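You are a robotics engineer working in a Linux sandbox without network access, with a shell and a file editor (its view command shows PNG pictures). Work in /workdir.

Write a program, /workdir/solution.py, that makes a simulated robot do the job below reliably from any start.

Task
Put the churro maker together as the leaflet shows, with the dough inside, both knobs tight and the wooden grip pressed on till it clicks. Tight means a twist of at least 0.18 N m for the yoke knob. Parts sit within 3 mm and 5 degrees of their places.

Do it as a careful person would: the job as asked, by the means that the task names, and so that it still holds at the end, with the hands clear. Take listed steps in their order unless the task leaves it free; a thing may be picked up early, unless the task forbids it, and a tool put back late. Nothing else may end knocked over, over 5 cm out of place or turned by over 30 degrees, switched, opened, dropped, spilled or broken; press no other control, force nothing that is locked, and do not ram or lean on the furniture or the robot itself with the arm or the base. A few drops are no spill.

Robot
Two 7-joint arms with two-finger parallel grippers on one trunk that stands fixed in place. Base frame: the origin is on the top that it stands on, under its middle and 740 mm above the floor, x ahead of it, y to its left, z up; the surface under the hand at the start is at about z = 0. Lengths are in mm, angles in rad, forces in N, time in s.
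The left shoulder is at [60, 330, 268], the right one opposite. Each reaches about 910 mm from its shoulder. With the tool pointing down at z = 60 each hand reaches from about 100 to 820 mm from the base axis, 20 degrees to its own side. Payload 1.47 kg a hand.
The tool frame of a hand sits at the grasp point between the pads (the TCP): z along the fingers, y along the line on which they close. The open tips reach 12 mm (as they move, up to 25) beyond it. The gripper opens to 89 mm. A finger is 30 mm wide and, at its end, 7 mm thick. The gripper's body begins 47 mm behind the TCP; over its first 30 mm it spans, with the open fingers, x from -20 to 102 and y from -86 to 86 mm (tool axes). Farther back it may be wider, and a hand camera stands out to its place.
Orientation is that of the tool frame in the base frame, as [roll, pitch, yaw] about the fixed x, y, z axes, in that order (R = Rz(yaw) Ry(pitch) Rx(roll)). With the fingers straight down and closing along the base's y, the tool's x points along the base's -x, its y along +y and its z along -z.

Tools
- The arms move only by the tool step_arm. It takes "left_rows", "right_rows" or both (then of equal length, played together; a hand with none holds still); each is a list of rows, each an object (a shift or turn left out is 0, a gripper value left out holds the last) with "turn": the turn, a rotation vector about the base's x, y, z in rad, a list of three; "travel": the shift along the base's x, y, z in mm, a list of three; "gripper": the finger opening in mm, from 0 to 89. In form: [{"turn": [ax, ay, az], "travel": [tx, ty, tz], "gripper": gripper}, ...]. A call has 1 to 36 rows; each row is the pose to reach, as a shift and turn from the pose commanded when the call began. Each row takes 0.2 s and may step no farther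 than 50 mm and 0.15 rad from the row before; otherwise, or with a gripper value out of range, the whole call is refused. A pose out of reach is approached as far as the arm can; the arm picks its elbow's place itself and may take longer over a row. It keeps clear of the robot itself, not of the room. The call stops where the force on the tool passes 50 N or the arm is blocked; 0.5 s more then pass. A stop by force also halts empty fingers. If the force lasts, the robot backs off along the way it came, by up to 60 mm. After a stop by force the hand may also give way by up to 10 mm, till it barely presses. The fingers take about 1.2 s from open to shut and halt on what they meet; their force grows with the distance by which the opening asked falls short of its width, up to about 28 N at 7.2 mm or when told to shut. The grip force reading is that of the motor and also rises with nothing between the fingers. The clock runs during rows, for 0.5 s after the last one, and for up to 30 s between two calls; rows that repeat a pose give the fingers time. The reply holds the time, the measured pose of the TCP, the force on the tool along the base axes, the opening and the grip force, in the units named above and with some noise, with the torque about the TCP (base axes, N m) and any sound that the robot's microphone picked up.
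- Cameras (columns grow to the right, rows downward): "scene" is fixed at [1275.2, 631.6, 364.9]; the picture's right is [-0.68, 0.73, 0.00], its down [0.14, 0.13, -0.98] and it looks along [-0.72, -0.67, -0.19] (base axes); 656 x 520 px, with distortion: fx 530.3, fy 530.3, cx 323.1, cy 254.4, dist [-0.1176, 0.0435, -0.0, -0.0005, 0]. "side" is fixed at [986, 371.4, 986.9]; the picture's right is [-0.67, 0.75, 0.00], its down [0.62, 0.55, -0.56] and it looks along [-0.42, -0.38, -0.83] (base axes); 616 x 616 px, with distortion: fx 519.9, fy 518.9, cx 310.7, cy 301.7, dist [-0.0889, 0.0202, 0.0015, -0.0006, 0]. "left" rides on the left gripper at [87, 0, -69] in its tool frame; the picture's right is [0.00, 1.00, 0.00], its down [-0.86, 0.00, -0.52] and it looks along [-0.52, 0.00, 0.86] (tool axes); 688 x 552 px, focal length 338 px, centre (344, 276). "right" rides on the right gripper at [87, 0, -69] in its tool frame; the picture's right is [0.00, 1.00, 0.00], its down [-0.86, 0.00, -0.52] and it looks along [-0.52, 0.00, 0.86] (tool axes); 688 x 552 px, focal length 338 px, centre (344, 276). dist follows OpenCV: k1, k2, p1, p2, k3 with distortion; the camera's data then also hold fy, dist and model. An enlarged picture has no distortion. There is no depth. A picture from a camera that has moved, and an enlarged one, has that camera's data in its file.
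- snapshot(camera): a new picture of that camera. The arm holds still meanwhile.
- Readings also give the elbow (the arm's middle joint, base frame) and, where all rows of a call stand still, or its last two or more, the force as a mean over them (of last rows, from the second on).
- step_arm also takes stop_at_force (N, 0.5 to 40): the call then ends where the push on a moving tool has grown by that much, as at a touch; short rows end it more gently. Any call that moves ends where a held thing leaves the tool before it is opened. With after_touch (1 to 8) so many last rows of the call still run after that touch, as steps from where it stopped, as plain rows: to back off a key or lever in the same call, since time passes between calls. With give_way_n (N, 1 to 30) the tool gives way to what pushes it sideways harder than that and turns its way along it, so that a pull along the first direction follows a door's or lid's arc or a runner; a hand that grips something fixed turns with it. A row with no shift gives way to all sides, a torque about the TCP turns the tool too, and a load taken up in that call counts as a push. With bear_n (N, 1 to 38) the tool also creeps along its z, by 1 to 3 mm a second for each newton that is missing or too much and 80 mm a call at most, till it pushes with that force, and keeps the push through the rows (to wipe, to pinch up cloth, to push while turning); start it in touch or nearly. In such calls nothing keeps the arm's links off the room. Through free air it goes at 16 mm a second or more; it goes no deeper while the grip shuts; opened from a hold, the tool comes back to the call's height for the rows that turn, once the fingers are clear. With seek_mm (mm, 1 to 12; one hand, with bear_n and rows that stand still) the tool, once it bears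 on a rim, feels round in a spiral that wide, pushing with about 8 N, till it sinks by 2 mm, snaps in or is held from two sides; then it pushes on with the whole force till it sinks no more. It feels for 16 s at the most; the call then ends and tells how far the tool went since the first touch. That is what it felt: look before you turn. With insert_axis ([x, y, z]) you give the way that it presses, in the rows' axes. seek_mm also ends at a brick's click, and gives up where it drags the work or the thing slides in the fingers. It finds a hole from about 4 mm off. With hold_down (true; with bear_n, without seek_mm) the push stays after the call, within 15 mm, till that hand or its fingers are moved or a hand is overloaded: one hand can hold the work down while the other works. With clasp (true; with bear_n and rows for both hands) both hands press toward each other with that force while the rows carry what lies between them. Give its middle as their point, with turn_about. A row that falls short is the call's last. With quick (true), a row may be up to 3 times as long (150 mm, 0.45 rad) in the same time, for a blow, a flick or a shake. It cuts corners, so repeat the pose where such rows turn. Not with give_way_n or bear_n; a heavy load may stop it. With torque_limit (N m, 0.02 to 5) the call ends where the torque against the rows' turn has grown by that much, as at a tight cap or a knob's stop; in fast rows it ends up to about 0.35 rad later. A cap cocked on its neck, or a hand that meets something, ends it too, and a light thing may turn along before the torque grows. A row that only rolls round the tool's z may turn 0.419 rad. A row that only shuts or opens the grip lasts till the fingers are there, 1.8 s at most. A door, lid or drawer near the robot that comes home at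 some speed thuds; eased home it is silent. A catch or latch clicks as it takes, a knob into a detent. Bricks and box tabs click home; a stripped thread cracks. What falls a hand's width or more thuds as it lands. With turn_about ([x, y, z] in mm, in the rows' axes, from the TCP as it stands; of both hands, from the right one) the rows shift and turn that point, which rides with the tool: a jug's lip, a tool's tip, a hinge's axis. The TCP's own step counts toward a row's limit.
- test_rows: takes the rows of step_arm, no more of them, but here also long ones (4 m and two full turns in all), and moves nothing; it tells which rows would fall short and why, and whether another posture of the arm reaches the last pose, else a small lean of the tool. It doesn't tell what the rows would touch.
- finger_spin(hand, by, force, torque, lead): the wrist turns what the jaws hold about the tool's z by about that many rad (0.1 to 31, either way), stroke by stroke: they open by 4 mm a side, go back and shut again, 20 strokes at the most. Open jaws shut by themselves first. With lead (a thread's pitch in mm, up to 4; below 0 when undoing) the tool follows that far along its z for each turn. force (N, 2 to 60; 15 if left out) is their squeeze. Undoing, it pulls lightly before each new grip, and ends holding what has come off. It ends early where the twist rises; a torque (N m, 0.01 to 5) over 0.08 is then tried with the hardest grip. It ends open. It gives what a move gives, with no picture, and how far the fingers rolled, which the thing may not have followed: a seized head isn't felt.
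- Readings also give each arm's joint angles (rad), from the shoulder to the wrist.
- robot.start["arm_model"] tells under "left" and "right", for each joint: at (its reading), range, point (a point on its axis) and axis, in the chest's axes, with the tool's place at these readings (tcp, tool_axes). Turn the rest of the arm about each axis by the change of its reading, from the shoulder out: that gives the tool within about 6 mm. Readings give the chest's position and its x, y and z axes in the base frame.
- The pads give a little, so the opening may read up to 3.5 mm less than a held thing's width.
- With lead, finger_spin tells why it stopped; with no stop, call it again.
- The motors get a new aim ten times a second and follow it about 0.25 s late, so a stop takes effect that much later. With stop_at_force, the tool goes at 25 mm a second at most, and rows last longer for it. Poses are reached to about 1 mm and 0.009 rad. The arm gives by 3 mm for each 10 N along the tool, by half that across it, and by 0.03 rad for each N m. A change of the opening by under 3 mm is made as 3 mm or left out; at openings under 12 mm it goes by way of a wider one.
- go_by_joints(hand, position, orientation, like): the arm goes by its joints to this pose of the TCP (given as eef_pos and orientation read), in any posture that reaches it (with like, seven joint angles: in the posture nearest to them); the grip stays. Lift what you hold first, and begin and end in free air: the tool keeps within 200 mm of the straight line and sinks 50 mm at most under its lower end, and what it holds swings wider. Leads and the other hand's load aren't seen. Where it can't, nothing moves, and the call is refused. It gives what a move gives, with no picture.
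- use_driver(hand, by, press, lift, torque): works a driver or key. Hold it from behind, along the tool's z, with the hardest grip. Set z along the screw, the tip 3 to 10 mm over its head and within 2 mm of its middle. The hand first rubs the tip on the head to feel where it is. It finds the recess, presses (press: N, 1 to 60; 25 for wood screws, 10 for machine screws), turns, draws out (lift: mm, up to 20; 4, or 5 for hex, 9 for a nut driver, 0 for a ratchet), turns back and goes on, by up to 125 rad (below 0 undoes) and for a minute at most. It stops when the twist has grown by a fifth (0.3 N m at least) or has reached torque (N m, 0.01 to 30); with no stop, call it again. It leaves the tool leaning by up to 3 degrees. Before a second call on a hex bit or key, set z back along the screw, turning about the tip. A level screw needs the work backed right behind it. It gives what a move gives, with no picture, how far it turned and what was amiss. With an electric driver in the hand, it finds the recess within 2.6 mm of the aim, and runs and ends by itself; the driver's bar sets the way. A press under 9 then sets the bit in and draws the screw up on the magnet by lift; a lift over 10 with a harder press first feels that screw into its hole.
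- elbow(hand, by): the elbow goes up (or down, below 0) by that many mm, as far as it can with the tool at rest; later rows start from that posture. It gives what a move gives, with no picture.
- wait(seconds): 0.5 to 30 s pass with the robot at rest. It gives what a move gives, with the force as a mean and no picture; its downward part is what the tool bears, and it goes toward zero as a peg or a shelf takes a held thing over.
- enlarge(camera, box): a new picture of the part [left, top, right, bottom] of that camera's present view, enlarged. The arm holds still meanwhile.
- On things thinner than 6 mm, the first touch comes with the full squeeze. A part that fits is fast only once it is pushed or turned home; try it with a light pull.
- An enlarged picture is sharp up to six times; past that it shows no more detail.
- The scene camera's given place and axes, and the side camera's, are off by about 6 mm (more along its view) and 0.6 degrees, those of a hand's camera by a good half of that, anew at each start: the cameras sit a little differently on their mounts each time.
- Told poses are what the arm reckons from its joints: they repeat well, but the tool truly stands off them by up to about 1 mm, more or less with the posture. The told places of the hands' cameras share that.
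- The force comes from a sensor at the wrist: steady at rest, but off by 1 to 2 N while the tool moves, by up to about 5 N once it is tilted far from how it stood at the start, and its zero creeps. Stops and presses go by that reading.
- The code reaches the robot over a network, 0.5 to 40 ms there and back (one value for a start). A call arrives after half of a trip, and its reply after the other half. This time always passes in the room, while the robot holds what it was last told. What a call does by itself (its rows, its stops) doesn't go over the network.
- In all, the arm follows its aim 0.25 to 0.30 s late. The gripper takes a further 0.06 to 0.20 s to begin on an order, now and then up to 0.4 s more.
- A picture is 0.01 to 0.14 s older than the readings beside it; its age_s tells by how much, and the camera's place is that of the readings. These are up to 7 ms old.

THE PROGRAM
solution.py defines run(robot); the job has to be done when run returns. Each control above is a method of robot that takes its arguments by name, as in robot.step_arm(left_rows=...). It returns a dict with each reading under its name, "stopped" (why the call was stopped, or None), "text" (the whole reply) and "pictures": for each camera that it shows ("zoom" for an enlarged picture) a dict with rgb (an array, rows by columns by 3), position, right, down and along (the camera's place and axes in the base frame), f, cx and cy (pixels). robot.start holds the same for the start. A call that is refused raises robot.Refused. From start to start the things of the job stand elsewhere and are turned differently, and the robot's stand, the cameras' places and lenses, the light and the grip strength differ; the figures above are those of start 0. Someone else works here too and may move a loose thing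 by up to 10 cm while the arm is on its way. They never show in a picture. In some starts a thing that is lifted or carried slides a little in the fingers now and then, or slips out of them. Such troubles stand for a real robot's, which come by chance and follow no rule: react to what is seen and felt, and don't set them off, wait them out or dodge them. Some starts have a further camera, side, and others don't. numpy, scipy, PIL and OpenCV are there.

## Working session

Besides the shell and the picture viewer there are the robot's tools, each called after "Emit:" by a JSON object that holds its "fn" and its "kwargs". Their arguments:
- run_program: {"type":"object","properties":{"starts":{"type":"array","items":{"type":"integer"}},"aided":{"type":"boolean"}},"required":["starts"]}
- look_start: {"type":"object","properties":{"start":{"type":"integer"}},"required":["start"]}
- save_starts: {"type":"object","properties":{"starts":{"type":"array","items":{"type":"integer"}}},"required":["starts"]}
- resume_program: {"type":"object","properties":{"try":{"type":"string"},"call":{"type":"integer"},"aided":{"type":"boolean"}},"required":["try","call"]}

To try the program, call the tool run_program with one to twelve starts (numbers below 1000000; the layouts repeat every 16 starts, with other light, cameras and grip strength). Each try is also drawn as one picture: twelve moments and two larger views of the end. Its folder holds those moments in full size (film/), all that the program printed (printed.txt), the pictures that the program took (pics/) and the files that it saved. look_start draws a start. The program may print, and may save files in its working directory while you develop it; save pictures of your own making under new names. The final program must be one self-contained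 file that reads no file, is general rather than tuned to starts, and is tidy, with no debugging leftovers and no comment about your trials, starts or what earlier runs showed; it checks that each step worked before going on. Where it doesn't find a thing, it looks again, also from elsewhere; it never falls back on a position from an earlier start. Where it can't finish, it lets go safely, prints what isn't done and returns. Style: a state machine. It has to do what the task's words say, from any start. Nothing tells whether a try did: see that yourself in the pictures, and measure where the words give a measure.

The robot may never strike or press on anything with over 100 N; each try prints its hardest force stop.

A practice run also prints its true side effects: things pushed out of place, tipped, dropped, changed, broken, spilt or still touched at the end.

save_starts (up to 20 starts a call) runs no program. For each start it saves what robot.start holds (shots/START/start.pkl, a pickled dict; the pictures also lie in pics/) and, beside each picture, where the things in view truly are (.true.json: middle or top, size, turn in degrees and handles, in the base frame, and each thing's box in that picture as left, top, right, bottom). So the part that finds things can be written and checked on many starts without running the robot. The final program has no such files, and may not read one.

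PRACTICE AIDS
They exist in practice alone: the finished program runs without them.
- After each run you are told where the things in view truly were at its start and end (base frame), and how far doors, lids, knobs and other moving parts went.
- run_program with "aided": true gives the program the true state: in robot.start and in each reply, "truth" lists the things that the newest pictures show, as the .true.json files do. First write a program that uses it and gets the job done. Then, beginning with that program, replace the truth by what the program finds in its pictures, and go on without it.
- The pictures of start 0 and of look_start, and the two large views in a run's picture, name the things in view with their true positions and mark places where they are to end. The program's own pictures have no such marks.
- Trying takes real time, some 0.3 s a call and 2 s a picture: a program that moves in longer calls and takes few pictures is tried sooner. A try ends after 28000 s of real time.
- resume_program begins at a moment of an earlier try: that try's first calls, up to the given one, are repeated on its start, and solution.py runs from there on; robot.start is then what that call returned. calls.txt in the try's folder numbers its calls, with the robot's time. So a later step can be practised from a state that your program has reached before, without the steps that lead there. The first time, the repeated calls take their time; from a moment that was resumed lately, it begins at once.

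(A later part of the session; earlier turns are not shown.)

```bash
cd /workdir/dev; cat p5_plan.py
```

```text
# ---------------------------------------------------------------- planning

SIDES = {"left": -1.0, "right": 1.0}
OTHER = {"left": "right", "right": "left"}
ARM_SPAN = 630.0
STEEPEST_TOOL = np.radians(62)
DEPTHS = (18, 12, 8, 5, 3)      # how far the finger tips may reach past a part's waist
ROD_OPENING, ROD_RUN_UP = 28, 130.0
DOWNWARD = np.diag([1.0, -1.0, -1.0])
SPINS = np.array([pose(axes=turn(UP * angle)) for angle in np.arange(36) * np.pi / 18])


@dataclass(eq=False)
class Part:
    kind: Kind
    stud: float = 0.0               # where along the frame it goes
    at: np.ndarray = None           # its pose, while that is known
    last_seen: np.ndarray = None
    ruled_out: list = field(default_factory=list)   # places where a close look did not find it
    laid_at: list = field(default_factory=list)     # places where it was set down to be taken anew
    seat: np.ndarray = None         # the pose that it is to end in, once its turn has come
    is_astray: bool = False         # it has slipped from the fingers and not been seen since
    fast: bool = False              # screwed tight or clicked on
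    done: bool = False
    attempts: int = 0
    mishandlings: int = 0           # setbacks while it was held
    doubts: dict = field(default_factory=lambda: dict.fromkeys(SIDES, 0.0))     # a cost for each hand that failed it

    @property
    def thing(self):
        return self.kind.shape, self.at

    @property
    def middle(self):
        return apply(self.at, self.kind.shape.middle)

    def accept(self, score, at):
        """Takes a sighting for true if it is good enough; else the part counts as lost."""
        self.at = at if score > FOUND else None
        if self.at is not None:
            self.last_seen, self.is_astray = self.middle, False
        return self.at is not None

    def seat_in(self, frame):
        return frame @ pose([self.stud, 0, self.kind.seat])

    @property
    def is_on_seat(self):
        """Whether it is lined up with its place, all the way down or not."""
        off = self.at[:3, 3] - self.seat[:3, 3]
        return np.hypot(*off[:2]) < 6 and -8 < off[2] < self.kind.lead + 6 and tilt_of(self.at) < 0.25

    @property
    def is_home(self):
        off = self.at[:3, 3] - self.seat[:3, 3]
        return (np.hypot(*off[:2]) < (5 if self.kind is DOUGH_KIND else 3) and abs(off[2]) < 4
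                and tilt_of(self.at) < np.radians(5) and (self.fast or self.kind not in (KNOB_KIND, GRIP_KIND)))


class Scene:
    """What is known to stand where."""

    def __init__(self, parts):
        self.parts, self.fixtures = parts, list(ROBOT)
        self.board = self.frame = None
        self.is_surveyed = False

    def things(self, without=None):
        return self.fixtures + [part.thing for part in self.parts if part.at is not None and part is not without]

    def obstacles(self):
        """The things, and the room above the frame while a part that went astray may lie there."""
        astray = any(part.is_astray for part in self.parts)
        return self.things() + ([(ABOVE_FRAME, self.frame)] if astray else [])

    def floors(self):
        return [] if self.board is None else [(BOARD, self.board)]

    def ground(self, points):
        """The height of the table, the board or the frame's base under the points."""
        height = flat(points)
        for block, at in ((BOARD.blocks[0], self.board), (FRAME.blocks[0], self.frame)):
            local = apply(inverse(at), points)
            height = np.where((np.abs(local[..., :2]) < block.half[:2]).all(-1), at[2, 3] + 2 * block.half[2], height)
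        return height


def clearance(points, poses, things, table=True, enough=30.0):
    """For each pose, how near the points, carried along with it, come to the things and the table."""
    world = np.asarray(points, float) @ np.swapaxes(poses[:, :3, :3], 1, 2) + poses[:, None, :3, 3]
    gaps = np.minimum(world[..., 2], enough) if table else np.full(world.shape[:2], enough)
    x, y, z = np.moveaxis(world, -1, 0).copy()
    for shape, at in things:
        corners = apply(at, shape.corners)
        low, high = corners.min(0) - enough, corners.max(0) + enough
        near = (x > low[0]) & (x < high[0]) & (y > low[1]) & (y < high[1]) & (z < high[2])
        if near.any():
            gaps[near] = np.minimum(gaps[near], shape.distance(apply(inverse(at), world[near])))
    return gaps.min(1)


def bearing(hand, tools):
    """The directions from the shoulder to the tools."""
    return np.arctan2(tools[..., 1, 3] - SHOULDERS[hand][1], tools[..., 0, 3] - SHOULDERS[hand][0])


def wrist_roll(hand, tools):
    """How far the wrist is rolled from the middle of its range."""
    yaw = np.arctan2(tools[..., 1, 0] + tools[..., 0, 1], tools[..., 0, 0] - tools[..., 1, 1])
    return wrap(yaw - bearing(hand, tools) - 0.2 * SIDES[hand])


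def wrist_of(hand, tools):
    """Where the flange and the wrist stand for each pose of the tool."""
    ahead = tools[:, :3, 2]
    flange = tools[:, :3, 3] - 247 * ahead
    inward = SHOULDERS[hand] - flange
    return flange, flange + 76 * unit(inward - ahead * np.sum(inward * ahead, 1, keepdims=True))


def room_to_other_arm(hand, tools):
    """How far each pose keeps the hand from the other arm's base and shoulder, and the way to more room."""
    probes = np.array([[0, 0, 0], [0, 0, -247], CAMERA_PLACE])
    away = (probes @ np.swapaxes(tools[:, :3, :3], 1, 2) + tools[:, None, :3, 3])[..., :2] - (60, 275 * SIDES[hand])
    return (np.linalg.norm(away, axis=2) - (140, 140, 105)).min(1), unit(away[:, 0])


def strain(hand, tools, things, steepest=STEEPEST_TOOL):
    """What it costs the arm to hold the tool at each pose; infinite where it cannot."""
    ahead, (flange, wrist) = tools[:, :3, 2], wrist_of(hand, tools)
    stretch = np.linalg.norm(wrist - SHOULDERS[hand], axis=1)
    folded = np.sum(unit(SHOULDERS[hand] - flange) * ahead, 1)
    tilt, roll = np.arccos(np.clip(-ahead[:, 2], -1, 1)), np.abs(wrist_roll(hand, tools))
    cost = 20 * tilt + 3 * roll + 0.3 * np.maximum(stretch - 590, 0) + 0.1 * np.maximum(330 - stretch, 0)
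    cost += 60 * np.maximum(folded - 0.55, 0) + 0.08 * np.maximum(SIDES[hand] * flange[:, 1], 0)
    room = room_to_other_arm(hand, tools)[0]
    cost += 0.3 * np.maximum(40 - room, 0)
    able = (stretch < ARM_SPAN) & (stretch > 200) & (tilt < steepest) & (roll < 2.55) & (folded < 0.9) & (room > 0)
    forearm = wrist[:, None] + unit(SHOULDERS[hand] - wrist)[:, None] * np.arange(0, 241, 40.0)[:, None]
    for shape, at in things[len(ROBOT):]:
        if shape.height > 60:
            able &= shape.distance(apply(inverse(at), forearm)).min(1) > 60
    return np.where(able, cost, np.inf)


def swept(tools, way, length):
    """The tools, and poses behind each of them along the way, one set after another."""
    poses = np.tile(tools, (int(length / 15) + 2, 1, 1, 1))
    poses[..., :3, 3] += np.linspace(0, length, len(poses))[:, None, None] * way
    return poses.reshape(-1, 4, 4)


def ranked(costs, extra_cost, count=2000):
    """Indices in the order of their whole cost; the extra cost is worked out for the cheapest ones only."""
    order = [index for index in np.argsort(costs)[:count] if np.isfinite(costs[index])]
    waiting = []
    for index in order + [None]:
        while waiting and (index is None or waiting[0][0] <= costs[index]):
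            yield heapq.heappop(waiting)
        if index is not None:
            total = costs[index] + extra_cost(index)
            if np.isfinite(total):
                heapq.heappush(waiting, (total, index))


def crowding(gap):
    """What it costs to come so near to something."""
    return np.where(gap > 2, 45 / np.clip(gap, 2, 15) - 3, np.inf) * 2


@dataclass(eq=False)
class Hold:
    """A way to hold a part."""
    cost: float
    at: np.ndarray      # the part's pose in the tool's frame
    rest: float = None  # for a hold aslant, the tilt that the part is set down with to be taken anew


@lru_cache(maxsize=None)
def holds_of(kind):
    """A part is held along its axis; else aslant to stand it up; else across, to lay it where that can be done."""
    reach = finger_reach(kind.width)
    holds = [Hold(6.0 * rank, pose([0, 0, reach + tip], DOWNWARD)) for rank, tip in enumerate(kind.tips)]
    if not kind.is_round:
        return holds
    fingers = gripper_shape(kind.width).corners
    for cost, rest, slants in ((70, 0.0, (14, 24, 34, 40, 45, 50, 57)),
                               (200, np.radians(kind.lying), (70, 90, 110, 124, 135, 144, 152, 160))):
        asides = (-10, 0, 10) if rest else range(-10, 11, 2)
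        for slant, side, aside, depth, waist in product(np.radians(slants), (1, -1), asides, DEPTHS, kind.waists):
            axes = turn([0, side * slant, 0]) @ DOWNWARD
            hold = pose([aside, 0, reach - depth] - waist * axes[:, 2], axes)
            tool = lying_at(kind.shape, turn([0, -side * rest, 0]), np.zeros(3)) @ inverse(hold)
            lowest = (fingers @ tool[2, :3]).min() + tool[2, 3]
            if lowest > (-8 if rest else 1.5) and -tool[2, 2] > np.cos(STEEPEST_TOOL):
                extra = 15 * abs(slant - rest) + 0.6 * abs(aside) + 60 / depth + 15 * kind.waists.index(waist)
                holds.append(Hold(cost + extra, hold, -side * rest))
    return holds


@dataclass(eq=False)
class Grasp:
    cost: float
    tool: np.ndarray
    hold: Hold
    opening: int
    run_up: float

    @property
    def before(self):
        return self.tool @ pose(-self.run_up * UP)


def run_up(kind, hold):
    """How far the tool has to draw back from a hold till the fingers are well clear of the part."""
    return finger_reach(kind.width) - apply(hold, kind.shape.corners)[:, 2].min() + 15


def grasps(hand, part, scene):
    """The ways for a hand to take a part, best first."""
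    kind, things = part.kind, scene.things(without=part)
    at = pose(part.at[:3, 3], turn(lean_to(part.at[:3, 2]))) if kind.is_round else part.at
    level = pose(axes=turn(UP * heading(at[:3, 2])))
    spins = (level @ SPINS) if kind.is_round else SPINS[::18]
    holds = holds_of(kind)
    tools = np.vstack([at @ spins @ inverse(hold.at) for hold in holds])
    which = np.repeat(np.arange(len(holds)), len(spins))
    costs = np.array([hold.cost for hold in holds])[which] + 25 * np.abs(tools[:, 2, 1])
    costs[np.abs(tools[:, 2, 1]) > 0.45] = np.inf
    befores = tools @ np.array([pose(-run_up(kind, hold.at) * UP) for hold in holds])[which]
    costs += np.maximum(strain(hand, tools, things), strain(hand, befores, things))
    openings = [min(89, kind.width + 2 * gap) for gap in ((8, 4) if kind.width > 20 else (13, 6))]
    able = np.isfinite(costs)
    for shape in map(gripper_shape, (kind.width, openings[-1])):
        if able.any():
            able[able] = clearance(shape.corners[:160], tools[able], things + scene.floors(), enough=3.0) > 1.2
    costs = np.concatenate([np.where(able, costs, np.inf) + 8 * rank for rank in range(len(openings))])

    def extra_cost(index):
        tool, opening = tools[index % len(tools)], openings[index // len(tools)]
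        way, fingers = swept(tool[None], -tool[:3, 2], run_up(kind, inverse(tool) @ at)), gripper_shape(opening).skin
        shut = gripper_shape(kind.width).skin
        if min(clearance(fingers, way, scene.floors() + [part.thing], enough=3.0).min(),
               clearance(shut, tool[None], scene.floors(), enough=3.0)[0]) < 1.2:
            return np.inf
        return float(crowding(clearance(fingers, way, things, table=False, enough=15.0).min()))

    for total, index in ranked(costs, extra_cost):
        hold = holds[which[index % len(tools)]]
        yield Grasp(total, tools[index % len(tools)], hold, openings[index // len(tools)], run_up(kind, hold.at))


def placings(hand, goal, hold, kind, things, rise):
    """Tool poses that bring a held part down to the goal from a height, turned any way it may be; best first."""
    tools = np.array([turned_upright(goal, spin) for spin in (SPINS if kind.is_round else SPINS[::18])]) @ inverse(hold)
    costs = np.maximum(strain(hand, tools, things), strain(hand, swept(tools, UP, rise)[-len(tools):], things))
    fingers = gripper_shape(kind.width + RELEASE).skin

    def extra_cost(index):
        return float(crowding(clearance(fingers, swept(tools[index][None], UP, rise), things, False, 15.0).min() + 1))

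    return (tools[index] for _, index in ranked(costs, extra_cost))


def rod_holds(hand, rod, things):
    """Level tool poses that take the plunger's rod from a side of the frame, with their costs; best first."""
    tools = []
    for side, swing in product((1, -1), (0, 0.15, -0.15, 0.3, -0.3)):
        ahead = turn(UP * swing) @ rod[:3, 1] * side
        tools.append(pose(rod[:3, 3] - 10 * ahead, tool_axes(heading(ahead), np.pi / 2 * np.cross(ahead, UP))))
    tools, fingers = np.array(tools), gripper_shape(ROD_OPENING).skin
    costs = np.maximum(*(strain(hand, tools @ pose(-back * UP), things, np.pi) for back in (0, ROD_RUN_UP)))
    costs += 30 * np.sum(unit(SHOULDERS[hand] - rod[:3, 3]) * tools[:, :3, 2], 1)

    def extra_cost(index):
        way = swept(tools[index][None], -tools[index][:3, 2], ROD_RUN_UP)
        elbow_room = clearance([[0, 0, -200], [0, 0, -300]], way, things, False, 200.0).min()
        return float(crowding(clearance(fingers, way, things, enough=15.0).min())) + 0.5 * (200 - elbow_room)

    return ((total, tools[index]) for total, index in ranked(costs, extra_cost))


def gripped(kind, hold):
    """A hold once the fingers have centred and squared the part between them."""
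    axis, across = unit(hold[:3, 2] * [1, 0, 1]), np.array([0.0, -1.0, 0.0])
    waist = apply(hold, kind.waists[0] * UP) * [1, 0, 1]
    return pose(waist - kind.waists[0] * axis, np.column_stack([np.cross(across, axis), across, axis]))


def turned_upright(at, spin):
    return pose(at[:3, 3], spin[:3, :3] @ at[:3, :3])


def placed_like(goal, hold, tool, is_round=True):
    """The pose nearest to the tool's that brings the part held to the goal."""
    now = tool @ hold
    if is_round:
        axis = np.cross(now[:3, 2], goal[:3, 2])
        axes = turn(unit(axis) * np.arctan2(np.linalg.norm(axis), now[:3, 2] @ goal[:3, 2])) @ now[:3, :3]
    else:
        axes = goal[:3, :3] @ turn(UP * np.pi * (now[:3, 0] @ goal[:3, 0] < 0))
    return pose(goal[:3, 3], axes) @ inverse(hold)


def free_spots(hand, part, near, scene):
    """Places on the board with room to set a part down and take it again, best first."""
    local = np.array(list(product(np.arange(-350, 351, 20.0), np.arange(-115, 116, 23.0), [BOARD.height])))
    spots = np.array([pose(place) for place in apply(scene.board, local)])
    room = clearance([[0, 0, 10], [0, 0, 50], [0, 0, 100]], spots, scene.things(without=part), False, 130.0)
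    span = np.linalg.norm(spots[:, :2, 3] - SHOULDERS[hand][:2], axis=1)
    costs = 0.1 * np.linalg.norm(spots[:, :3, 3] - near, axis=1) - 0.6 * room + 0.3 * np.maximum(span - 600, 0)
    for place, berth in [(shoulder, 380) for shoulder in SHOULDERS.values()] + [(old, 100) for old in part.laid_at]:
        costs += 0.3 * np.maximum(berth - np.linalg.norm((spots[:, :3, 3] - place)[:, :2], axis=1), 0)
    good = (room > part.kind.shape.radius + 5) & (span > 280) & (span < 680)
    return spots[good][np.argsort(costs[good])][:40]


def settled(kind, at, spot):
    """The pose that a part comes to lie in when it is let go on its side."""
    tilt = np.radians(max(tilt for tilt in kind.tilts if tilt <= kind.lying))
    return lying_at(kind.shape, turn(UP * heading(at[:3, 2])) @ turn([0, tilt, 0]), spot)


def stagings(hand, part, hold, rest, near, scene):
    """Tool poses that set a held part down at this tilt so that it can be taken in a better way; best first."""
    kind = part.kind
    axes = placed_like(pose(axes=turn([0, rest, 0]) if kind.is_round else np.eye(3)), hold, pose(axes=DOWNWARD),
                       kind.is_round) @ hold
    for spot in free_spots(hand, part, near, scene):
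        goal = lying_at(kind.shape, axes[:3, :3], spot[:3, 3])
        for tool in islice(placings(hand, goal, hold, kind, scene.things(), 30), 0, 30, 3 if rest else 30):
            laid = Part(kind, at=settled(kind, tool @ hold, spot[:3, 3]) if rest else tool @ hold)
            nexts = (next(grasps(other, laid, scene), None) for other in (hand, *SIDES))
            if any(grasp and grasp.cost < (150 if rest else 40) for grasp in nexts):
                yield tool
                break


def viewpoints(hand, point, now, scene, without=None):
    """Poses from which the hand's camera sees the point well, best first."""
    outward = unit((point - SHOULDERS[hand]) * [1, 1, 0])
    tools, costs = [], []
    leans = [(0, 0), *product((0.25, 0.5, 0.75, 0.95), (0,)), *product((0.3, 0.6), (-1.2, 1.2))]
    for distance, (lean, aside), yaw in product((150, 200, 260), leans, np.arange(18) * np.pi / 9):
        axes = tool_axes(heading(outward) + yaw, lean * np.cross(turn(UP * aside) @ outward, UP))
        tools.append(pose(point - distance * axes[:, 2], axes))
        costs.append(0.08 * distance + 8 * abs(aside))
    tools, things = np.array(tools), scene.obstacles()
    costs = costs + strain(hand, tools, things) + 2 * np.abs(wrist_roll(hand, tools) - wrist_roll(hand, now))

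    def extra_cost(index):
        if clearance(gripper_shape(89).skin, tools[index][None], things + scene.floors())[0] < 22:
            return np.inf
        sight = between(point, apply(tools[index], CAMERA_PLACE), 8.0)[3:]
        return 2 * (20 - clearance(sight, pose()[None], scene.things(without), False, 20.0)[0])

    return (tools[index] for _, index in ranked(costs, extra_cost))


def route(hand, start, goal, points, things):
    """Poses from start to goal that swing about the shoulder and rise over whatever is in the way."""
    ends = np.array([start, goal])
    radius = np.linalg.norm(ends[:, :2, 3] - SHOULDERS[hand][:2], axis=1)
    angle, leans = bearing(hand, ends), np.array([yaw_and_lean(end)[1] for end in ends])
    yaw = angle + wrist_roll(hand, ends) + 0.2 * SIDES[hand]
    length = np.linalg.norm(goal[:3, 3] - start[:3, 3]) + 100 * (np.ptp(yaw) + 2 * np.linalg.norm(leans[1] - leans[0]))
    poses = []
    for share in np.linspace(0, 1, int(length / 25) + 2):
        mix = np.array([1 - share, share])
        place = SHOULDERS[hand] * [1, 1, 0] + mix @ radius * turn(UP * (mix @ angle))[:, 0] + UP * (mix @ ends[:, 2, 3])
        poses.append(pose(place, tool_axes(mix @ yaw, mix @ leans)))
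    poses = np.array(poses)
    room, away = room_to_other_arm(hand, poses[1:-1])
    poses[1:-1, :2, 3] += away * np.maximum(25 - room, 0)[:, None]
    heights, low = poses[:, 2, 3].copy(), np.arange(1, len(poses) - 1)
    for _ in range(20):
        low = low[clearance(points, poses[low], things) < 25] if len(low) else low
        poses[low, 2, 3] += 15
    raised = np.where(poses[:, 2, 3] > heights, poses[:, 2, 3], 0)
    raised = np.maximum.reduce([raised, np.append(raised[1:], 0), np.append(0, raised[:-1])])
    raised = np.minimum(np.maximum.accumulate(raised), np.maximum.accumulate(raised[::-1])[::-1])
    poses[:, 2, 3] = np.maximum(heights, raised)
    inward = SHOULDERS[hand] - wrist_of(hand, poses)[1]
    poses[:, :2, 3] += unit(inward[:, :2]) * np.maximum(np.linalg.norm(inward, axis=1) - ARM_SPAN, 0)[:, None]
    return [start, *poses, goal]
```

```bash
cd /workdir/dev; cat p6_arm.py p7_cell.py
```

```text
# ---------------------------------------------------------------- the arm

class Setback(Exception):
    """A step did not go as it should."""


def paced(path, stride):
    """Rows' poses along a path, each a stride at most from the last, starting and ending gently."""
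    spans = [max(np.linalg.norm(b[:3, 3] - a[:3, 3]) / stride, np.linalg.norm(turn_between(b, a)) / 0.14, 1e-9)
             for a, b in zip(path, path[1:])]
    run = np.concatenate([[0], np.cumsum(spans)])
    steps = np.ones(int(np.ceil(run[-1])))
    if stride > 10:
        steps = np.concatenate([[0.35, 0.7], steps[2:], [0.65, 0.35, 0.1]])
    poses = []
    for mark in np.cumsum(steps) * run[-1] / steps.sum():
        index = min(np.searchsorted(run, mark) - 1, len(spans) - 1)
        a, b, share = path[index], path[index + 1], (mark - run[index]) / spans[index]
        poses.append(pose(a[:3, 3] + share * (b[:3, 3] - a[:3, 3]), turn(share * turn_between(b, a)) @ a[:3, :3]))
    return poses


class Arm:
    """One arm with its gripper and camera."""

    def __init__(self, robot, hand):
        self.robot, self.hand, self.lens = robot, hand, Lens()
        self.frame = None       # the frame's pose as this arm reckons it
        self.load = self.hold = None    # the part in the hand, and its pose in the tool's frame
        self.bumps = []         # where the tool has run into something on its way
        self.aim = None
        self.read(robot.start)

    def read(self, reply):
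        """Takes in a reply. The aim follows the pose commanded, and the readings without their scatter."""
        axes = Rotation.from_euler("xyz", reply[self.hand + "_orientation"]).as_matrix()
        self.tool = pose(reply[self.hand + "_eef_pos"], axes)
        self.opening, self.squeeze = reply[self.hand + "_width"], reply[self.hand + "_finger_force"]
        self.force, self.joints = np.array(reply[self.hand + "_ft_force"]), np.array(reply[self.hand + "_joint angles"])
        self.reply = reply
        if self.aim is None or reply["stopped"] or not self.is_at(self.aim, 2.0, 0.02):
            self.aim = self.tool
        else:
            drift = np.concatenate([self.tool[:3, 3] - self.aim[:3, 3], turn_between(self.tool, self.aim)])
            self.aim = nudged(self.aim, 0.5 * drift, self.aim[:3, 3])
        return reply["stopped"]

    def is_at(self, goal, shift=4.0, angle=0.04):
        return (np.linalg.norm(self.tool[:3, 3] - goal[:3, 3]) < shift
                and np.linalg.norm(turn_between(self.tool, goal)) < angle)

    def rows(self, poses, start, **fingers):
        return {self.hand + "_rows": [dict(travel=(at[:3, 3] - start[:3, 3]).tolist(),
                                           turn=turn_between(at, start).tolist(), **fingers) for at in poses]}

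    def play(self, poses, opening=None, **options):
        """Runs through the poses, a row each; gives the reason if it was stopped."""
        fingers = {} if opening is None else {"gripper": float(opening)}
        while poses:
            count = next((index for index, at in enumerate(poses[:36])
                          if np.linalg.norm(turn_between(at, self.aim)) > 2.9), min(36, len(poses)))
            reply = self.robot.step_arm(**self.rows(poses[:count], self.aim, **fingers), **options)
            self.aim, poses = poses[count - 1], poses[count:]
            if poses and not reply["stopped"]:
                aim = self.aim
                self.read(reply)
                self.aim = aim
            elif self.read(reply):
                return reply["stopped"]
        return None

    def follow(self, path, stride=45.0, opening=None):
        """Goes along a path through free air."""
        poses = paced([self.aim, *path], stride)
        stopped = self.play(poses + poses[-1:], opening)
        if not stopped and not self.is_at(path[-1]) and self.is_at(path[-1], 15.0, 0.15):
            stopped = self.play(paced([self.aim, path[-1]], 5.0))
        if stopped and ("force" in stopped or "blocked" in stopped):
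            self.bumps.append(self.tool)
        if stopped or not self.is_at(path[-1]):
            raise Setback(stopped or "the arm fell short of its goal")

    def feel(self, path, stride, force):
        """Goes slowly along a path; gives the reason if a touch or the like ended it."""
        return self.play(paced([self.aim, *path], stride), stop_at_force=force)

    def can_follow(self, path):
        poses = path[::len(path) // 30 + 1] + path[-3:]
        return "short" not in self.robot.test_rows(**self.rows(poses, self.aim))["text"]

    def set_fingers(self, opening):
        self.play([self.aim] * 2, opening)

    def settle_fingers(self):
        """Waits for the fingers to stand still, since they may hunt on something soft; tells whether they do."""
        for _ in range(4):
            opening, squeeze = self.opening, self.squeeze
            self.rest(0.5)
            if abs(self.opening - opening) < 0.25 and abs(self.squeeze - squeeze) < 1.5:
                return True
        return False

    def back_off(self, length):
        """Draws the tool back along its fingers, as far as the arm can."""
        poses = paced([self.aim, self.aim @ pose(-length * UP)], 15.0)
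        self.play(poses + poses[-1:])

    def go_by_joints(self, goal, like):
        angles = Rotation.from_matrix(goal[:3, :3]).as_euler("xyz")
        self.read(self.robot.go_by_joints(
            hand=self.hand, position=goal[:3, 3].tolist(), orientation=angles.tolist(), like=list(like)))

    def heard(self, *sounds):
        return any(line.startswith("heard") and sound in line
                   for line in self.reply["text"].splitlines() for sound in sounds)

    @property
    def load_corners(self):
        return apply(self.tool @ self.hold, self.load.kind.shape.corners)

    def rest(self, seconds):
        self.read(self.robot.wait(seconds=seconds))

    def view(self, picture):
        return View(picture, self.lens, self.tool, self.opening)

    def snapshot(self):
        return self.view(self.robot.snapshot(camera=self.hand)["pictures"][self.hand])

    def close_up(self, points, margin):
        """An enlarged picture of the points and a margin in mm about them."""
        local = apply(inverse(self.tool @ pose(CAMERA_PLACE, CAMERA_AXES) @ self.lens.offset), points)
        scale = WIDE_FOCAL / np.maximum(local[:, 2:], 30)
        pixels = WIDE_SIZE / 2 + local[:, :2] * scale
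        low, high = (pixels - margin * scale).min(0), (pixels + margin * scale).max(0)
        half = WIDE_SIZE / 2 * np.clip(np.max((high - low) / WIDE_SIZE), 1 / 4, 0.8)
        middle = np.clip((low + high) / 2, half, WIDE_SIZE - half)
        frame = [int(edge) for edge in (*(middle - half), *(middle + half))]
        return self.view(self.robot.enlarge(camera=self.hand, box=frame)["pictures"]["zoom"])


# ---------------------------------------------------------------- moving about and looking

# Rounds of tool poses (x, y, yaw, lean) from which the right hand's camera overlooks the table.
OVERVIEWS = [[pose([x, y, 320], tool_axes(yaw, [0, -lean, 0])) for x, y, yaw, lean in spots] for spots in (
    ((330, -40, 0, 0.1), (540, -40, 0, 0.15), (690, -40, 0, 0.5)),
    ((640, -60, 1.9, 0.3), (420, -130, 1.7, 0), (240, -130, 1.5, 0)),
    ((260, 60, -0.7, 0), (420, 40, -1.4, 0), (620, -20, -1.4, 0.3)))]
# Loose things may have been moved, so the hands travel above the tallest of them everywhere.
LOOSE_LAYER = Shape([box("grey", (-200, 1100), (-700, 700), (0, 100))]), pose()
PARKED = (-0.2, -0.8, -0.4, 2.3, -0.3, 1.6, 0.4)    # the joint angles of an arm that is out of the way
ROD_HOLD = 175.0    # the height in the frame at which the plunger's rod has room for the fingers
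# How a part may have moved in the fingers, in the tool's axes: only along them, or every way that the pads allow.
ALONG_FINGERS = np.array([1e-3, 0.5, 4, 1e-5, 1e-5, 0.01])
BETWEEN_PADS = np.array([4, 0.5, 4, 1e-5, 0.1, 0.01])


class Workcell:
    """The two arms, of which one works at a time, and what they know of the scene."""

    def __init__(self, robot, parts):
        self.arms = {hand: Arm(robot, hand) for hand in SIDES}
        self.arm = self.arms["left"]
        self.scene = Scene(parts)

    @contextmanager
    def other_hand(self):
        """Lets the other arm work for a while, with this one staying as it is."""
        self.arm = self.arms[OTHER[self.arm.hand]]
        try:
            self.arm.rest(0.5)
            yield self.arm
        finally:
            self.arm = self.arms[OTHER[self.arm.hand]]

    def hand_points(self):
        """Points all over the gripper and its load, in the tool's frame."""
        arm = self.arm
        load = [apply(arm.hold, arm.load.kind.shape.skin)] if arm.load else []
        return np.vstack([gripper_shape(round(arm.opening)).skin, *load])

    def way_to(self, goal):
        return route(self.arm.hand, self.arm.aim, goal, self.hand_points(), self.scene.obstacles() + [LOOSE_LAYER])

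    def is_clear(self, way):
        """Whether a way keeps off the fixtures, as far as its ends allow, and off where the tool once met something."""
        poses = np.array([way[0], *paced(way, 20.0)])
        gaps = clearance(self.hand_points(), poses, self.scene.fixtures, False, 10.0)
        bumps = (np.linalg.norm(poses[5:, :3, 3] - bump[:3, 3], axis=1).min() for bump in self.arm.bumps)
        return gaps.min() > min(gaps[0], gaps[-1], 8.0) - 1.5 and min(bumps, default=np.inf) > 25

    def can_reach(self, goal, *further):
        way = self.way_to(goal)
        return self.is_clear(way) and self.arm.can_follow([*way, *further])

    def travel(self, goal, opening=None):
        self.arm.follow(self.way_to(goal), 30.0 if self.arm.load else 45.0, opening)

    def park(self):
        """Takes the hand out of the way, and by the joints into its usual posture if it has strayed from that."""
        arm, outward = self.arm, -SIDES[self.arm.hand] * 0.85
        goal = pose(SHOULDERS[arm.hand] + turn(UP * outward) @ [270, 0, 62], tool_axes(outward))
        try:
            self.travel(goal)
        except Setback:
            self.rise()
        if not arm.is_at(goal) or np.abs(arm.joints - PARKED).max() > 1.0:
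            arm.go_by_joints(goal, PARKED)

    def rise(self):
        """Gets the hand high enough to go by the joints: straight up, else toward its shoulder too."""
        arm = self.arm
        for inward in (0, 80, 160):
            place = arm.aim[:2, 3] + inward * unit(SHOULDERS[arm.hand][:2] - arm.aim[:2, 3])
            way = paced([arm.aim, pose([*place, 340], arm.aim[:3, :3] if inward == 0 else tool_axes(
                yaw_and_lean(arm.aim)[0]))], 15.0)
            if self.is_clear([arm.aim, *way]):
                arm.play(way + way[-1:])
            if arm.tool[2, 3] > 290:
                return
        raise Setback("the arm cannot get clear")

    def use(self, hand):
        """Changes over to a hand."""
        if hand != self.arm.hand:
            self.park()
            self.arm = self.arms[hand]
            self.arm.rest(0.5)

    def turns_above_frame(self, height):
        """Holds the hand above the frame, turned three ways one after another."""
        frame, hand = self.scene.frame, self.arm.hand
        for yaw in np.copysign(2.0, wrist_roll(hand, self.arm.aim)) * np.array([1, 0, -1]):
            self.travel(pose(frame[:3, 3] + height * UP, tool_axes(bearing(hand, frame) + yaw)), 89)
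            yield yaw

    def calibrate(self):
        """Lets the hand at work get to know its camera, and the frame's place as it reckons it."""
        frame, arm = self.scene.frame, self.arm
        views = [arm.close_up(apply(frame, [[0, 0, 73]]), 125) for _ in self.turns_above_frame(258)]
        if arm.lens.wood is None:
            views[1].learn_wood()
        found, share = calibrate(views, frame)
        if share < 0.4:
            raise Setback("the frame does not show as it should")
        arm.frame = found

    def overview(self, tools):
        self.use("right")
        views = []
        for tool in tools:
            self.travel(tool, 89)
            views.append(self.arm.snapshot())
        return views

    def survey(self):
        """Finds the frame, what else stands fixed, and the parts that show from above."""
        scene, views = self.scene, []
        for tools in OVERVIEWS:
            views += self.overview(tools)
            views[1].learn_wood()
            scene.frame = find_frame(views)
            if scene.frame is not None:
                break
        else:
            raise Setback("the frame is not to be seen")
        self.calibrate()
        scene.frame = self.arm.frame
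        scene.board = find_board(views, scene.frame)
        leaflet = find_leaflet(views)
        scene.fixtures = [*ROBOT, (FRAME, scene.frame)] + ([] if leaflet is None else [(LEAFLET, leaflet)])
        rings = search(RING, None, (0,), views, scene.ground, scene.fixtures, TABLE[scene.ground(TABLE) > 0])
        scene.fixtures += [(RING, at) for score, at in rings[:1] if score > FOUND]
        for part in sorted(scene.parts, key=lambda part: (part.kind.colour is None, -part.kind.shape.radius)):
            self.find(part, views, TABLE, part.kind.tilts if part.kind.colour else (0,))
            if part.kind is YOKE_KIND and part.at is not None and part.at[2, 3] > scene.ground(part.middle) + 6:
                scene.fixtures.append((SUPPORTS, part.at))
        self.use("left")
        self.calibrate()
        scene.is_surveyed = True

    def sighting(self, part, views, tiles, tilts=None):
        """The likeliest pose of a part over the tiles, with its agreement."""
        kind, scene, others = part.kind, self.scene, self.scene.things(without=part)
        if kind is YOKE_KIND and not tiles[:, 2].any():
            tiles = np.vstack([tiles, tiles - UP * SUPPORTS.corners[:, 2].min()])
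        found = search(kind.shape, kind.colour, tilts or kind.tilts, views, scene.ground, others, tiles)
        if part.at is not None:
            found.append(fit_askew(kind.shape, part.at, views, others))
        if part.seat is not None and np.linalg.norm((tiles - part.seat[:3, 3])[:, :2], axis=1).min() < TILE:
            score, at = search_seat(kind.shape, part.seat, kind.lead, views, others)
            found += [(score, at)] if score > SEEN_ON_SEAT else []
        found = [(score, at) for score, at in found
                 if all(np.linalg.norm(apply(at, kind.shape.middle) - place) > 15 for place in part.ruled_out)]
        return max(found, key=lambda item: item[0], default=(0.0, None))

    def find(self, part, views, tiles, tilts=None):
        """Looks for a part over the tiles; tells whether it is there."""
        return part.accept(*self.sighting(part, views, tiles, tilts))

    def look_at(self, point, part=None, elsewhere=False):
        """Takes the camera to where it sees the point; if asked, well away from where it is now."""
        def sight(tool):
            return unit(point - apply(tool, CAMERA_PLACE))

        tools = (tool for tool in viewpoints(self.arm.hand, point, self.arm.aim, self.scene, part)
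                 if not elsewhere or sight(tool) @ sight(self.arm.aim) < np.cos(0.5))
        tool = next(filter(self.can_reach, islice(tools, 12)), None)
        if tool is not None:
            self.travel(tool, 89)
        return tool is not None

    def hunt(self, part):
        """Looks for a part about the place where it was last, then on the frame, then over the whole table."""
        def looks():
            if part.last_seen is not None:
                spot = part.last_seen * [1, 1, 0] + 90 * UP
                views = [self.arm.snapshot() for again in (False, True) if self.look_at(spot, elsewhere=again)]
                yield views, tiles_near(spot, 250), None
                if np.linalg.norm((spot - self.scene.frame[:3, 3])[:2]) < 150:
                    views = [self.arm.snapshot() for _ in self.turns_above_frame(290)]
                    yield views, apply(self.scene.frame, PERCHES) - BOARD.height * UP, ANY_TILT
            for tools in OVERVIEWS:
                yield self.overview(tools), TABLE, None

        best = (0.0, None)
        for look in looks():
            best = max(best, self.sighting(part, *look), key=lambda item: item[0])
            if best[0] > SURE:
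                break
        if not part.accept(*best):
            part.ruled_out.clear()
            raise Setback(f"the {part.kind.name} is not to be seen")

    def pinpoint(self, part):
        """Looks closely at a part from two sides; tells whether it lies where it was thought to."""
        middle, corners, views = part.middle, apply(part.at, part.kind.shape.corners), []
        for again in (False, True):
            if self.look_at(middle, part, again):
                views += [self.arm.snapshot(), self.arm.close_up(corners, 15)]
        if not views:
            part.doubts[self.arm.hand] += 150
            return False
        if not self.find(part, views, middle[None] * [1, 1, 0]):
            part.ruled_out.append(middle)
            self.find(part, views[-2:], tiles_near(middle, 150))
            return False
        self.check_neighbours(part, views[::2])
        return True

    def check_neighbours(self, part, views):
        """Brings the places of the loose parts about this one up to date."""
        for other in self.scene.parts:
            if other is part or other.done:
                continue
            if other.at is not None:
                hiders = self.scene.things(without=other)
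                seeing = [view for view in views if in_sight(view, other.middle[None], [view.fingers, *hiders])[0]]
                if (np.linalg.norm(other.middle - part.middle) > 220 or not seeing
                        or agreement(*other.thing, seeing, hiders) > 0.25):
                    continue
            known = other.at
            if not self.find(other, views, tiles_near(part.middle if known is None else other.middle, 130)):
                other.at = known

    def rod_holds(self, hand):
        """The ways for a hand to hold the plunger's rod, between the yoke and the grip's place."""
        things = self.scene.fixtures + [part.thing for part in self.scene.parts if part.done and part.kind is KNOB_KIND]
        return rod_holds(hand, self.scene.frame @ pose(ROD_HOLD * UP), things)

    def best_hand(self, part):
        """The hand that takes a part most easily, with a liking for the one at work."""
        def cost(hand):
            grasp = next(grasps(hand, part, self.scene), None)
            span = np.linalg.norm(part.middle - SHOULDERS[hand])
            helping = next(self.rod_holds(OTHER[hand]), [300])[0] if part.kind is GRIP_KIND else 0
            return (grasp.cost if grasp else 1000 + span / 10) + helping + part.doubts[hand] + 15 * (hand != self.arm.hand)
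        return min(SIDES, key=cost)

    def measure_hold(self, view):
        """Finds how the load sits in the fingers; tells whether it shows there."""
        kind = self.arm.load.kind
        shape = squeezed(DOUGH, view.opening / kind.width) if kind is DOUGH_KIND else kind.shape
        found = []
        for sag in (0, 4, 8, 12, 16, 20, -4, -8):
            for freedom, doubt in ((ALONG_FINGERS, 0.0), (BETWEEN_PADS, 0.3 if kind is DOUGH_KIND else 0.03)):
                at, _ = fit(shape, shifted(view.tool @ self.arm.hold, -sag * UP), [view], freedom,
                            (4, 3, 2, 1.2, 0.8, 0.5), axes=view.tool[:3, :3])
                found.append((agreement(shape, at, [view], trust=EXPECTED) - doubt, at))
            score, at = max(found, key=lambda item: item[0])
            if score > 0.65:
                break
        if score > 0.35:
            self.arm.hold = inverse(view.tool) @ at
        return score > 0.35
```

```bash
cd /workdir/dev; cat p8_job.py
```

```text
# ---------------------------------------------------------------- the job

TOUCH = 7.0             # the push that counts as meeting something
DOUGH_SQUEEZE = 2.0     # enough to carry the dough, and well under the force that would dent it
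DOUGH_PLAY = 2.0        # how far off the frame's axis the dough may be left
KNOB_TORQUE = 0.3       # N m
HARDEST_PRESS = 48.0
MOST_ATTEMPTS = 24      # for each part

MATES = {BARREL_KIND: NOZZLE_KIND, DOUGH_KIND: BARREL_KIND, PLUNGER_KIND: BARREL_KIND, GRIP_KIND: PLUNGER_KIND}
# How far beyond its seat the hand aims with a part (8 for the others), and how far short it may stop (3).
OVERSHOOT = {DOUGH_KIND: 0.0, PLUNGER_KIND: 2.0, GRIP_KIND: 2.0}
SLACK = {KNOB_KIND: 2.5, GRIP_KIND: 5.0}
INWARD = {BARREL_KIND: 0.4, DOUGH_KIND: 1.0}    # how far a part may be aimed off its mate, toward the frame's axis


class State(Enum):
    SURVEY = auto()
    NEXT_PART = auto()
    LOCATE = auto()
    GRASP = auto()
    LIFT = auto()
    SET_DOWN = auto()
    CARRY = auto()
    INSERT = auto()
    TIGHTEN = auto()
    HOLD_ROD = auto()
    PRESS = auto()
    RELEASE = auto()
    VERIFY = auto()
    CENTRE = auto()
    RECOVER = auto()
    GIVE_UP = auto()
    FINISH = auto()
    END = auto()


class Job:
    """The state machine. Each state is the method of its name, which gives the next state."""

    def __init__(self, robot):
        self.robot = robot
        self.parts = [Part(NOZZLE_KIND), Part(BARREL_KIND), Part(DOUGH_KIND), Part(PLUNGER_KIND), Part(YOKE_KIND),
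                      Part(KNOB_KIND, STUDS[0]), Part(KNOB_KIND, STUDS[1]), Part(GRIP_KIND)]
        self.cell = Workcell(robot, self.parts)
        self.scene = self.cell.scene
        self.part = self.parts[0]
        self.taken = None       # the grasp by which the part is held
        self.shoves = 0         # how often the dough has been shoved toward the frame's axis
        self.rod_hold = None    # the other hand's pose, from when it sets out for the plunger's rod

    @property
    def arm(self):
        return self.cell.arm

    def part_of(self, kind):
        return next((part for part in self.parts if part.kind is kind), None)

    def run(self):
        state = State.SURVEY
        while state is not State.END:
            try:
                state = getattr(self, state.name.lower())()
            except (Setback, self.robot.Refused) as trouble:
                print(f"{state.name}: {trouble}")
                self.part.attempts += 1
                if state is State.GIVE_UP:
                    state = State.FINISH
                elif state is State.FINISH:
                    state = State.END
                else:
                    state = State.RECOVER if self.part.attempts < MOST_ATTEMPTS else State.GIVE_UP
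        missing = [part.kind.name for part in self.parts if not part.done]
        print("Not done: " + ", ".join(missing) if missing else "The churro maker is put together.")

    def survey(self):
        self.cell.survey()
        return State.NEXT_PART

    def next_part(self):
        waiting = [part for part in self.parts if not part.done]
        if not waiting:
            return State.FINISH
        self.part = waiting[0]
        self.part.seat = self.part.seat_in(self.scene.frame)
        return State.LOCATE if self.part.attempts < MOST_ATTEMPTS else State.GIVE_UP

    def locate(self):
        cell, part = self.cell, self.part
        part.attempts += 1
        for _ in range(6):
            if part.at is None:
                cell.hunt(part)
            cell.use(cell.best_hand(part))
            part.seat = part.seat_in(self.arm.frame)
            if not cell.pinpoint(part):
                continue
            part.done = part.is_home
            if part.done:
                return State.NEXT_PART
            if cell.best_hand(part) == self.arm.hand:
                return State.GRASP
        raise Setback(f"the {part.kind.name} is not where it seemed to be")

    def grasp(self):
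        arm, part = self.arm, self.part
        self.taken = self.close_on(part)
        arm.load, arm.hold = part, gripped(part.kind, inverse(arm.tool) @ part.at)
        return State.LIFT

    def close_on(self, part):
        """Gets the fingers round a part and closes them; gives the grasp."""
        cell, arm, kind = self.cell, self.arm, part.kind
        options = islice(grasps(arm.hand, part, self.scene), 12)
        grasp = next((grasp for grasp in options if cell.can_reach(grasp.before, grasp.tool)), None)
        if grasp is None:
            part.doubts[arm.hand] += 150
            raise Setback(f"there is no way to take the {kind.name}")
        cell.travel(grasp.before, grasp.opening)
        view, others = arm.close_up(apply(part.at, kind.shape.corners), 12), self.scene.things(without=part)
        at, _ = fit(kind.shape, part.at, [view], LEVEL, (3, 2, 1.2, 0.8), others)
        if agreement(kind.shape, at, [view], others, EXPECTED) < 0.3:
            part.at = None
            raise Setback(f"the {kind.name} is no longer where it was")
        tool = shifted(grasp.tool, apply(at, kind.shape.middle) - part.middle)
        part.at = at
        arm.follow([tool @ pose((10 - grasp.run_up) * UP)], 10.0)
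        if arm.feel([tool], 4.0, TOUCH) and not arm.is_at(tool, 2.0):
            raise Setback(f"the fingers met something on their way to the {kind.name}")
        if kind is DOUGH_KIND:
            self.close_softly()
        else:
            arm.set_fingers(0)
        if not self.is_gripping(kind):
            raise Setback(f"the fingers did not close on the {kind.name}")
        return grasp

    def close_softly(self):
        """Takes the dough anew, a little tighter each time, till the fingers rest on it with a light squeeze."""
        arm, depth = self.arm, 4.3
        for _ in range(6):
            arm.set_fingers(DOUGH_KIND.width - depth)
            if arm.settle_fingers():
                if arm.squeeze > DOUGH_SQUEEZE or depth > 6.5:
                    return
                depth += 1.2
            arm.set_fingers(DOUGH_KIND.width + RELEASE)

    def is_gripping(self, kind=None):
        arm, kind = self.arm, kind or self.part.kind
        give, least_squeeze = (10, 0.5) if kind is DOUGH_KIND else (6, 8.0)
        return -give < arm.opening - kind.width < 2.5 and arm.squeeze > least_squeeze

    def check_grip(self):
        if not self.is_gripping():
            raise Setback(f"the {self.part.kind.name} has slipped out")

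    def lift(self):
        """Lifts the part, or takes it off its seat; a knob or a grip that holds on there is left on."""
        arm, part, kind, start = self.arm, self.part, self.part.kind, self.arm.aim
        on_seat, part.at, part.ruled_out = part.is_on_seat, None, []
        if not on_seat:
            arm.follow([shifted(start, 30 * UP)], 10.0)
        elif arm.feel([shifted(start, (kind.lead + 18) * UP)], 2.0, TOUCH) and self.is_gripping():
            arm.follow([start], 5.0)
            part.fast = kind is GRIP_KIND
            return State.TIGHTEN if kind is KNOB_KIND else State.RELEASE
        self.check_grip()
        part.fast = False
        return State.CARRY if self.taken.hold.rest is None else State.SET_DOWN

    def set_down(self):
        """Puts the part on a free spot of the board, from where it can be taken in a better way."""
        cell, arm, part, kind = self.cell, self.arm, self.part, self.part.kind
        cell.measure_hold(arm.close_up(arm.load_corners, 10))
        tools = stagings(arm.hand, part, arm.hold, self.taken.hold.rest or 0.0, arm.aim[:3, 3], self.scene)
        tool = next((tool for tool in islice(tools, 12) if cell.can_reach(shifted(tool, 30 * UP), tool)), None)
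        if tool is None:
            raise Setback(f"there is no room to set the {kind.name} down")
        cell.travel(shifted(tool, 30 * UP))
        self.check_grip()
        goal = tool @ arm.hold
        doubt = 0.5 if cell.measure_hold(arm.close_up(arm.load_corners, 10)) else 15.0
        tool = placed_like(goal, arm.hold, tool, kind.is_round)
        arm.follow([shifted(tool, (10 + doubt) * UP)], 10.0)
        arm.feel([shifted(tool, -doubt * UP)], 1.5, 4.0)
        self.let_go()
        part.laid_at.append(part.middle)
        part.doubts = dict.fromkeys(SIDES, 0.0) if self.taken.hold.rest is not None else part.doubts
        return State.NEXT_PART

    def let_go(self):
        arm, part = self.arm, self.part
        part.at = arm.tool @ arm.hold
        part.last_seen = part.middle
        arm.set_fingers(min(89, part.kind.width + RELEASE))
        arm.load = None
        arm.back_off(run_up(part.kind, arm.hold))

    def carry(self):
        cell, arm, part, kind = self.cell, self.arm, self.part, self.part.kind
        things = self.scene.things()
        if kind is GRIP_KIND:
            things += [(gripper_shape(ROD_OPENING), tool) for _, tool in islice(cell.rod_holds(OTHER[arm.hand]), 1)]
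        goal, rise = shifted(part.seat, self.short_of_seat() * UP), kind.lead + 18 - self.short_of_seat()
        tools = placings(arm.hand, goal, arm.hold, kind, things, rise)
        tool = next((tool for tool in islice(tools, 12) if cell.can_reach(shifted(tool, rise * UP), tool)), None)
        if tool is None:
            part.doubts[arm.hand] += 150
            raise Setback(f"there is no way to put the {kind.name} in")
        cell.travel(shifted(tool, rise * UP))
        self.check_grip()
        return State.INSERT

    def short_of_seat(self):
        """How far above its seat the part in hand is to be let go or worked on."""
        kind = self.part.kind
        if kind is DOUGH_KIND:
            return kind.lead + 2 - (self.arm.hold[2, 3] - finger_reach(self.arm.opening))
        return THREAD_LENGTH if kind is KNOB_KIND else 0.0

    def sight_seat(self):
        """Measures the part and what it goes onto in one picture; gives the tool's pose that would seat it."""
        arm, part, kind = self.arm, self.part, self.part.kind
        mate = self.part_of(MATES.get(kind))
        shape, at = (mate.kind.shape, mate.seat_in(arm.frame)) if mate else (FRAME, arm.frame)
        mouth = apply(part.seat, circle(25 if mate else 60, kind.lead, 8))
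        view = arm.close_up(np.vstack([arm.load_corners, mouth]), 10)
        if not self.cell.measure_hold(view):
            raise Setback(f"the {kind.name} does not show in the fingers")
        others = [(kind.shape, arm.tool @ arm.hold)]
        others += [other.thing for other in self.parts if other.done and other is not mate]
        found, _ = fit(shape, at, [view], SEATED, (3, 2, 1.2, 0.8, 0.5), others)
        if agreement(shape, found, [view], others) < 0.3:
            if mate is self.parts[self.parts.index(part) - 1]:
                mate.done = False
                raise Setback(f"the {mate.kind.name} does not show in its place")
            found = at      # it is held in by later parts, so it stands where it was measured
        place = apply(found, [part.stud, 0, 0])[:2]
        part.seat[:2, 3] = place + np.clip(arm.frame[:2, 3] - place, -1, 1) * INWARD.get(kind, 0.0)
        return placed_like(part.seat, arm.hold, arm.aim, kind.is_round)

    def insert(self):
        arm, kind = self.arm, self.part.kind
        for _ in range(3):
            tool = self.sight_seat()
            above, short = shifted(tool, (kind.lead + 4) * UP), self.short_of_seat()
            arm.follow([above], 5.0)
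            arm.follow([above], 5.0)
            arm.feel([shifted(tool, (short - OVERSHOOT.get(kind, 8.0)) * UP)], 2.0, TOUCH)
            self.check_grip()
            if arm.tool[2, 3] - tool[2, 3] - short < SLACK.get(kind, 3.0):
                return {KNOB_KIND: State.TIGHTEN, GRIP_KIND: State.HOLD_ROD}.get(kind, State.RELEASE)
            arm.follow([shifted(tool, (kind.lead + 18) * UP)], 10.0)
        raise Setback(f"the {kind.name} does not go in")

    def tighten(self):
        arm, stopped = self.arm, None
        for _ in range(5):
            stopped = arm.read(self.robot.finger_spin(hand=arm.hand, by=31, lead=THREAD_PITCH, torque=KNOB_TORQUE))
            if stopped:
                break
        self.part.fast = "twist" in (stopped or "")
        if not self.part.fast:
            raise Setback(stopped or "the knob turns without getting tight")
        return State.RELEASE

    def hold_rod(self):
        """The other hand takes the plunger's rod, since the press on the grip would crush the dough under it."""
        cell, back = self.cell, pose(-ROD_RUN_UP * UP)
        tools = [tool for _, tool in cell.rod_holds(OTHER[self.arm.hand])]
        self.part.doubts[self.arm.hand] += 150
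        with cell.other_hand() as helper:
            tool = next((tool for tool in tools if cell.can_reach(tool @ back, tool)), None)
            if tool is None:
                raise Setback("the other hand cannot get at the rod")
            self.rod_hold = tool
            cell.travel(tool @ back, ROD_OPENING)
            helper.follow([tool @ pose(-45 * UP)], 15.0)
            helper.follow([tool @ pose(-40 * UP)], 5.0)
            if helper.feel([tool], 4.0, TOUCH):
                raise Setback("the fingers met something on their way to the rod")
            helper.set_fingers(0)
            if abs(helper.opening - PLUNGER_KIND.width) > 4:
                raise Setback("the fingers did not close on the rod")
        return State.PRESS

    def press(self):
        """The hands go toward each other by turns, in steps that match how far each gives, till the grip clicks."""
        arm, helper, start = self.arm, self.cell.arms[OTHER[self.arm.hand]], self.arm.aim
        for mover, step in 16 * [(helper, 1.5 * UP), (arm, -2.5 * UP)]:
            stopped = mover.play([shifted(mover.aim, step / 2), shifted(mover.aim, step)])
            self.part.fast = mover.heard("snap", "click")
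            if stopped or self.part.fast or abs(mover.force[2]) > HARDEST_PRESS:
                break
        arm.play([shifted(arm.aim, max(start[2, 3] - arm.aim[2, 3], 0) / 2 * UP)])
        if not self.part.fast:
            arm.set_fingers(GRIP_KIND.width + RELEASE)
            raise Setback("the grip does not click")
        return State.RELEASE

    def free_rod(self):
        if self.rod_hold is not None:
            with self.cell.other_hand() as helper:
                if helper.is_at(self.rod_hold, 60.0, 0.2):
                    helper.play(paced([helper.aim, shifted(helper.aim, (self.rod_hold - helper.aim)[2, 3] * UP)], 3.0))
                    helper.set_fingers(ROD_OPENING)
                    helper.back_off(ROD_RUN_UP)
                self.rod_hold = None
                self.cell.park()

    def release(self):
        self.let_go()
        self.free_rod()
        return State.VERIFY

    def verify(self):
        """A look from where the hand stands; if that leaves a doubt, the part is located anew."""
        part, shape = self.part, self.part.kind.shape
        view = self.arm.close_up(apply(part.seat, shape.corners), 12)
        score, at = search_seat(shape, part.seat, 0, [view], self.scene.things(without=part))
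        part.at = at if score > SEEN_ON_SEAT else part.seat
        part.done = score > SEEN_ON_SEAT and part.is_home
        if not part.done:
            print(f"VERIFY: the {part.kind.name} is not seen in its place")
        elif part.kind is DOUGH_KIND and np.linalg.norm(self.off_axis(part)) > DOUGH_PLAY and self.shoves < 3:
            return State.CENTRE
        return State.NEXT_PART

    def off_axis(self, part):
        return (part.at[:3, 3] - self.arm.frame[:3, 3]) * [1, 1, 0]

    def centre(self):
        """Moves the barrel through its play, so that its wall shoves the dough toward the frame's axis."""
        arm, barrel = self.arm, self.part_of(BARREL_KIND)
        self.shoves += 1
        grasp = self.close_on(barrel)
        middle, way = shifted(arm.aim, -self.off_axis(barrel)), -unit(self.off_axis(self.part))
        arm.play([shifted(middle, UP + step * way) for step in (0, 1, 2, 3, 3, 3, 2, 1, 0)] + [middle])
        arm.set_fingers(BARREL_KIND.width + RELEASE)
        arm.back_off(grasp.run_up)
        return State.VERIFY

    def recover(self):
        """Gets the hands clear, with the part if it is still held and comes away freely."""
        cell, arm, part = self.cell, self.arm, self.part
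        self.free_rod()
        arm.rest(0.5)
        if arm.load and self.is_gripping():
            part.mishandlings += 1
            if part.mishandlings % 3 and not arm.feel([shifted(arm.aim, 30 * UP)], 3.0, TOUCH):
                return State.SET_DOWN
            self.lower_and_let_go()
        else:
            if arm.load:
                part.last_seen = apply(arm.tool @ arm.hold, part.kind.shape.middle)
                part.is_astray, arm.load = True, None
            arm.set_fingers(min(89, max(arm.opening, part.kind.width) + RELEASE))
            arm.back_off(40)
        cell.park()
        return State.NEXT_PART if self.scene.is_surveyed else State.SURVEY

    def lower_and_let_go(self):
        """Lowers the part straight down till it meets something, and leaves it there."""
        arm = self.arm
        arm.feel([shifted(arm.aim, -(arm.load_corners[:, 2].min() + 3) * UP)], 3.0, 4.0)
        self.let_go()

    def give_up(self):
        self.free_rod()
        if self.arm.load and self.is_gripping():
            self.lower_and_let_go()
        self.arm.load = None
        self.arm.set_fingers(min(89, max(self.arm.opening, self.part.kind.width) + RELEASE))
        self.arm.back_off(40)
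        return State.FINISH

    def finish(self):
        self.cell.park()
        return State.END


def run(robot):
    Job(robot).run()
```

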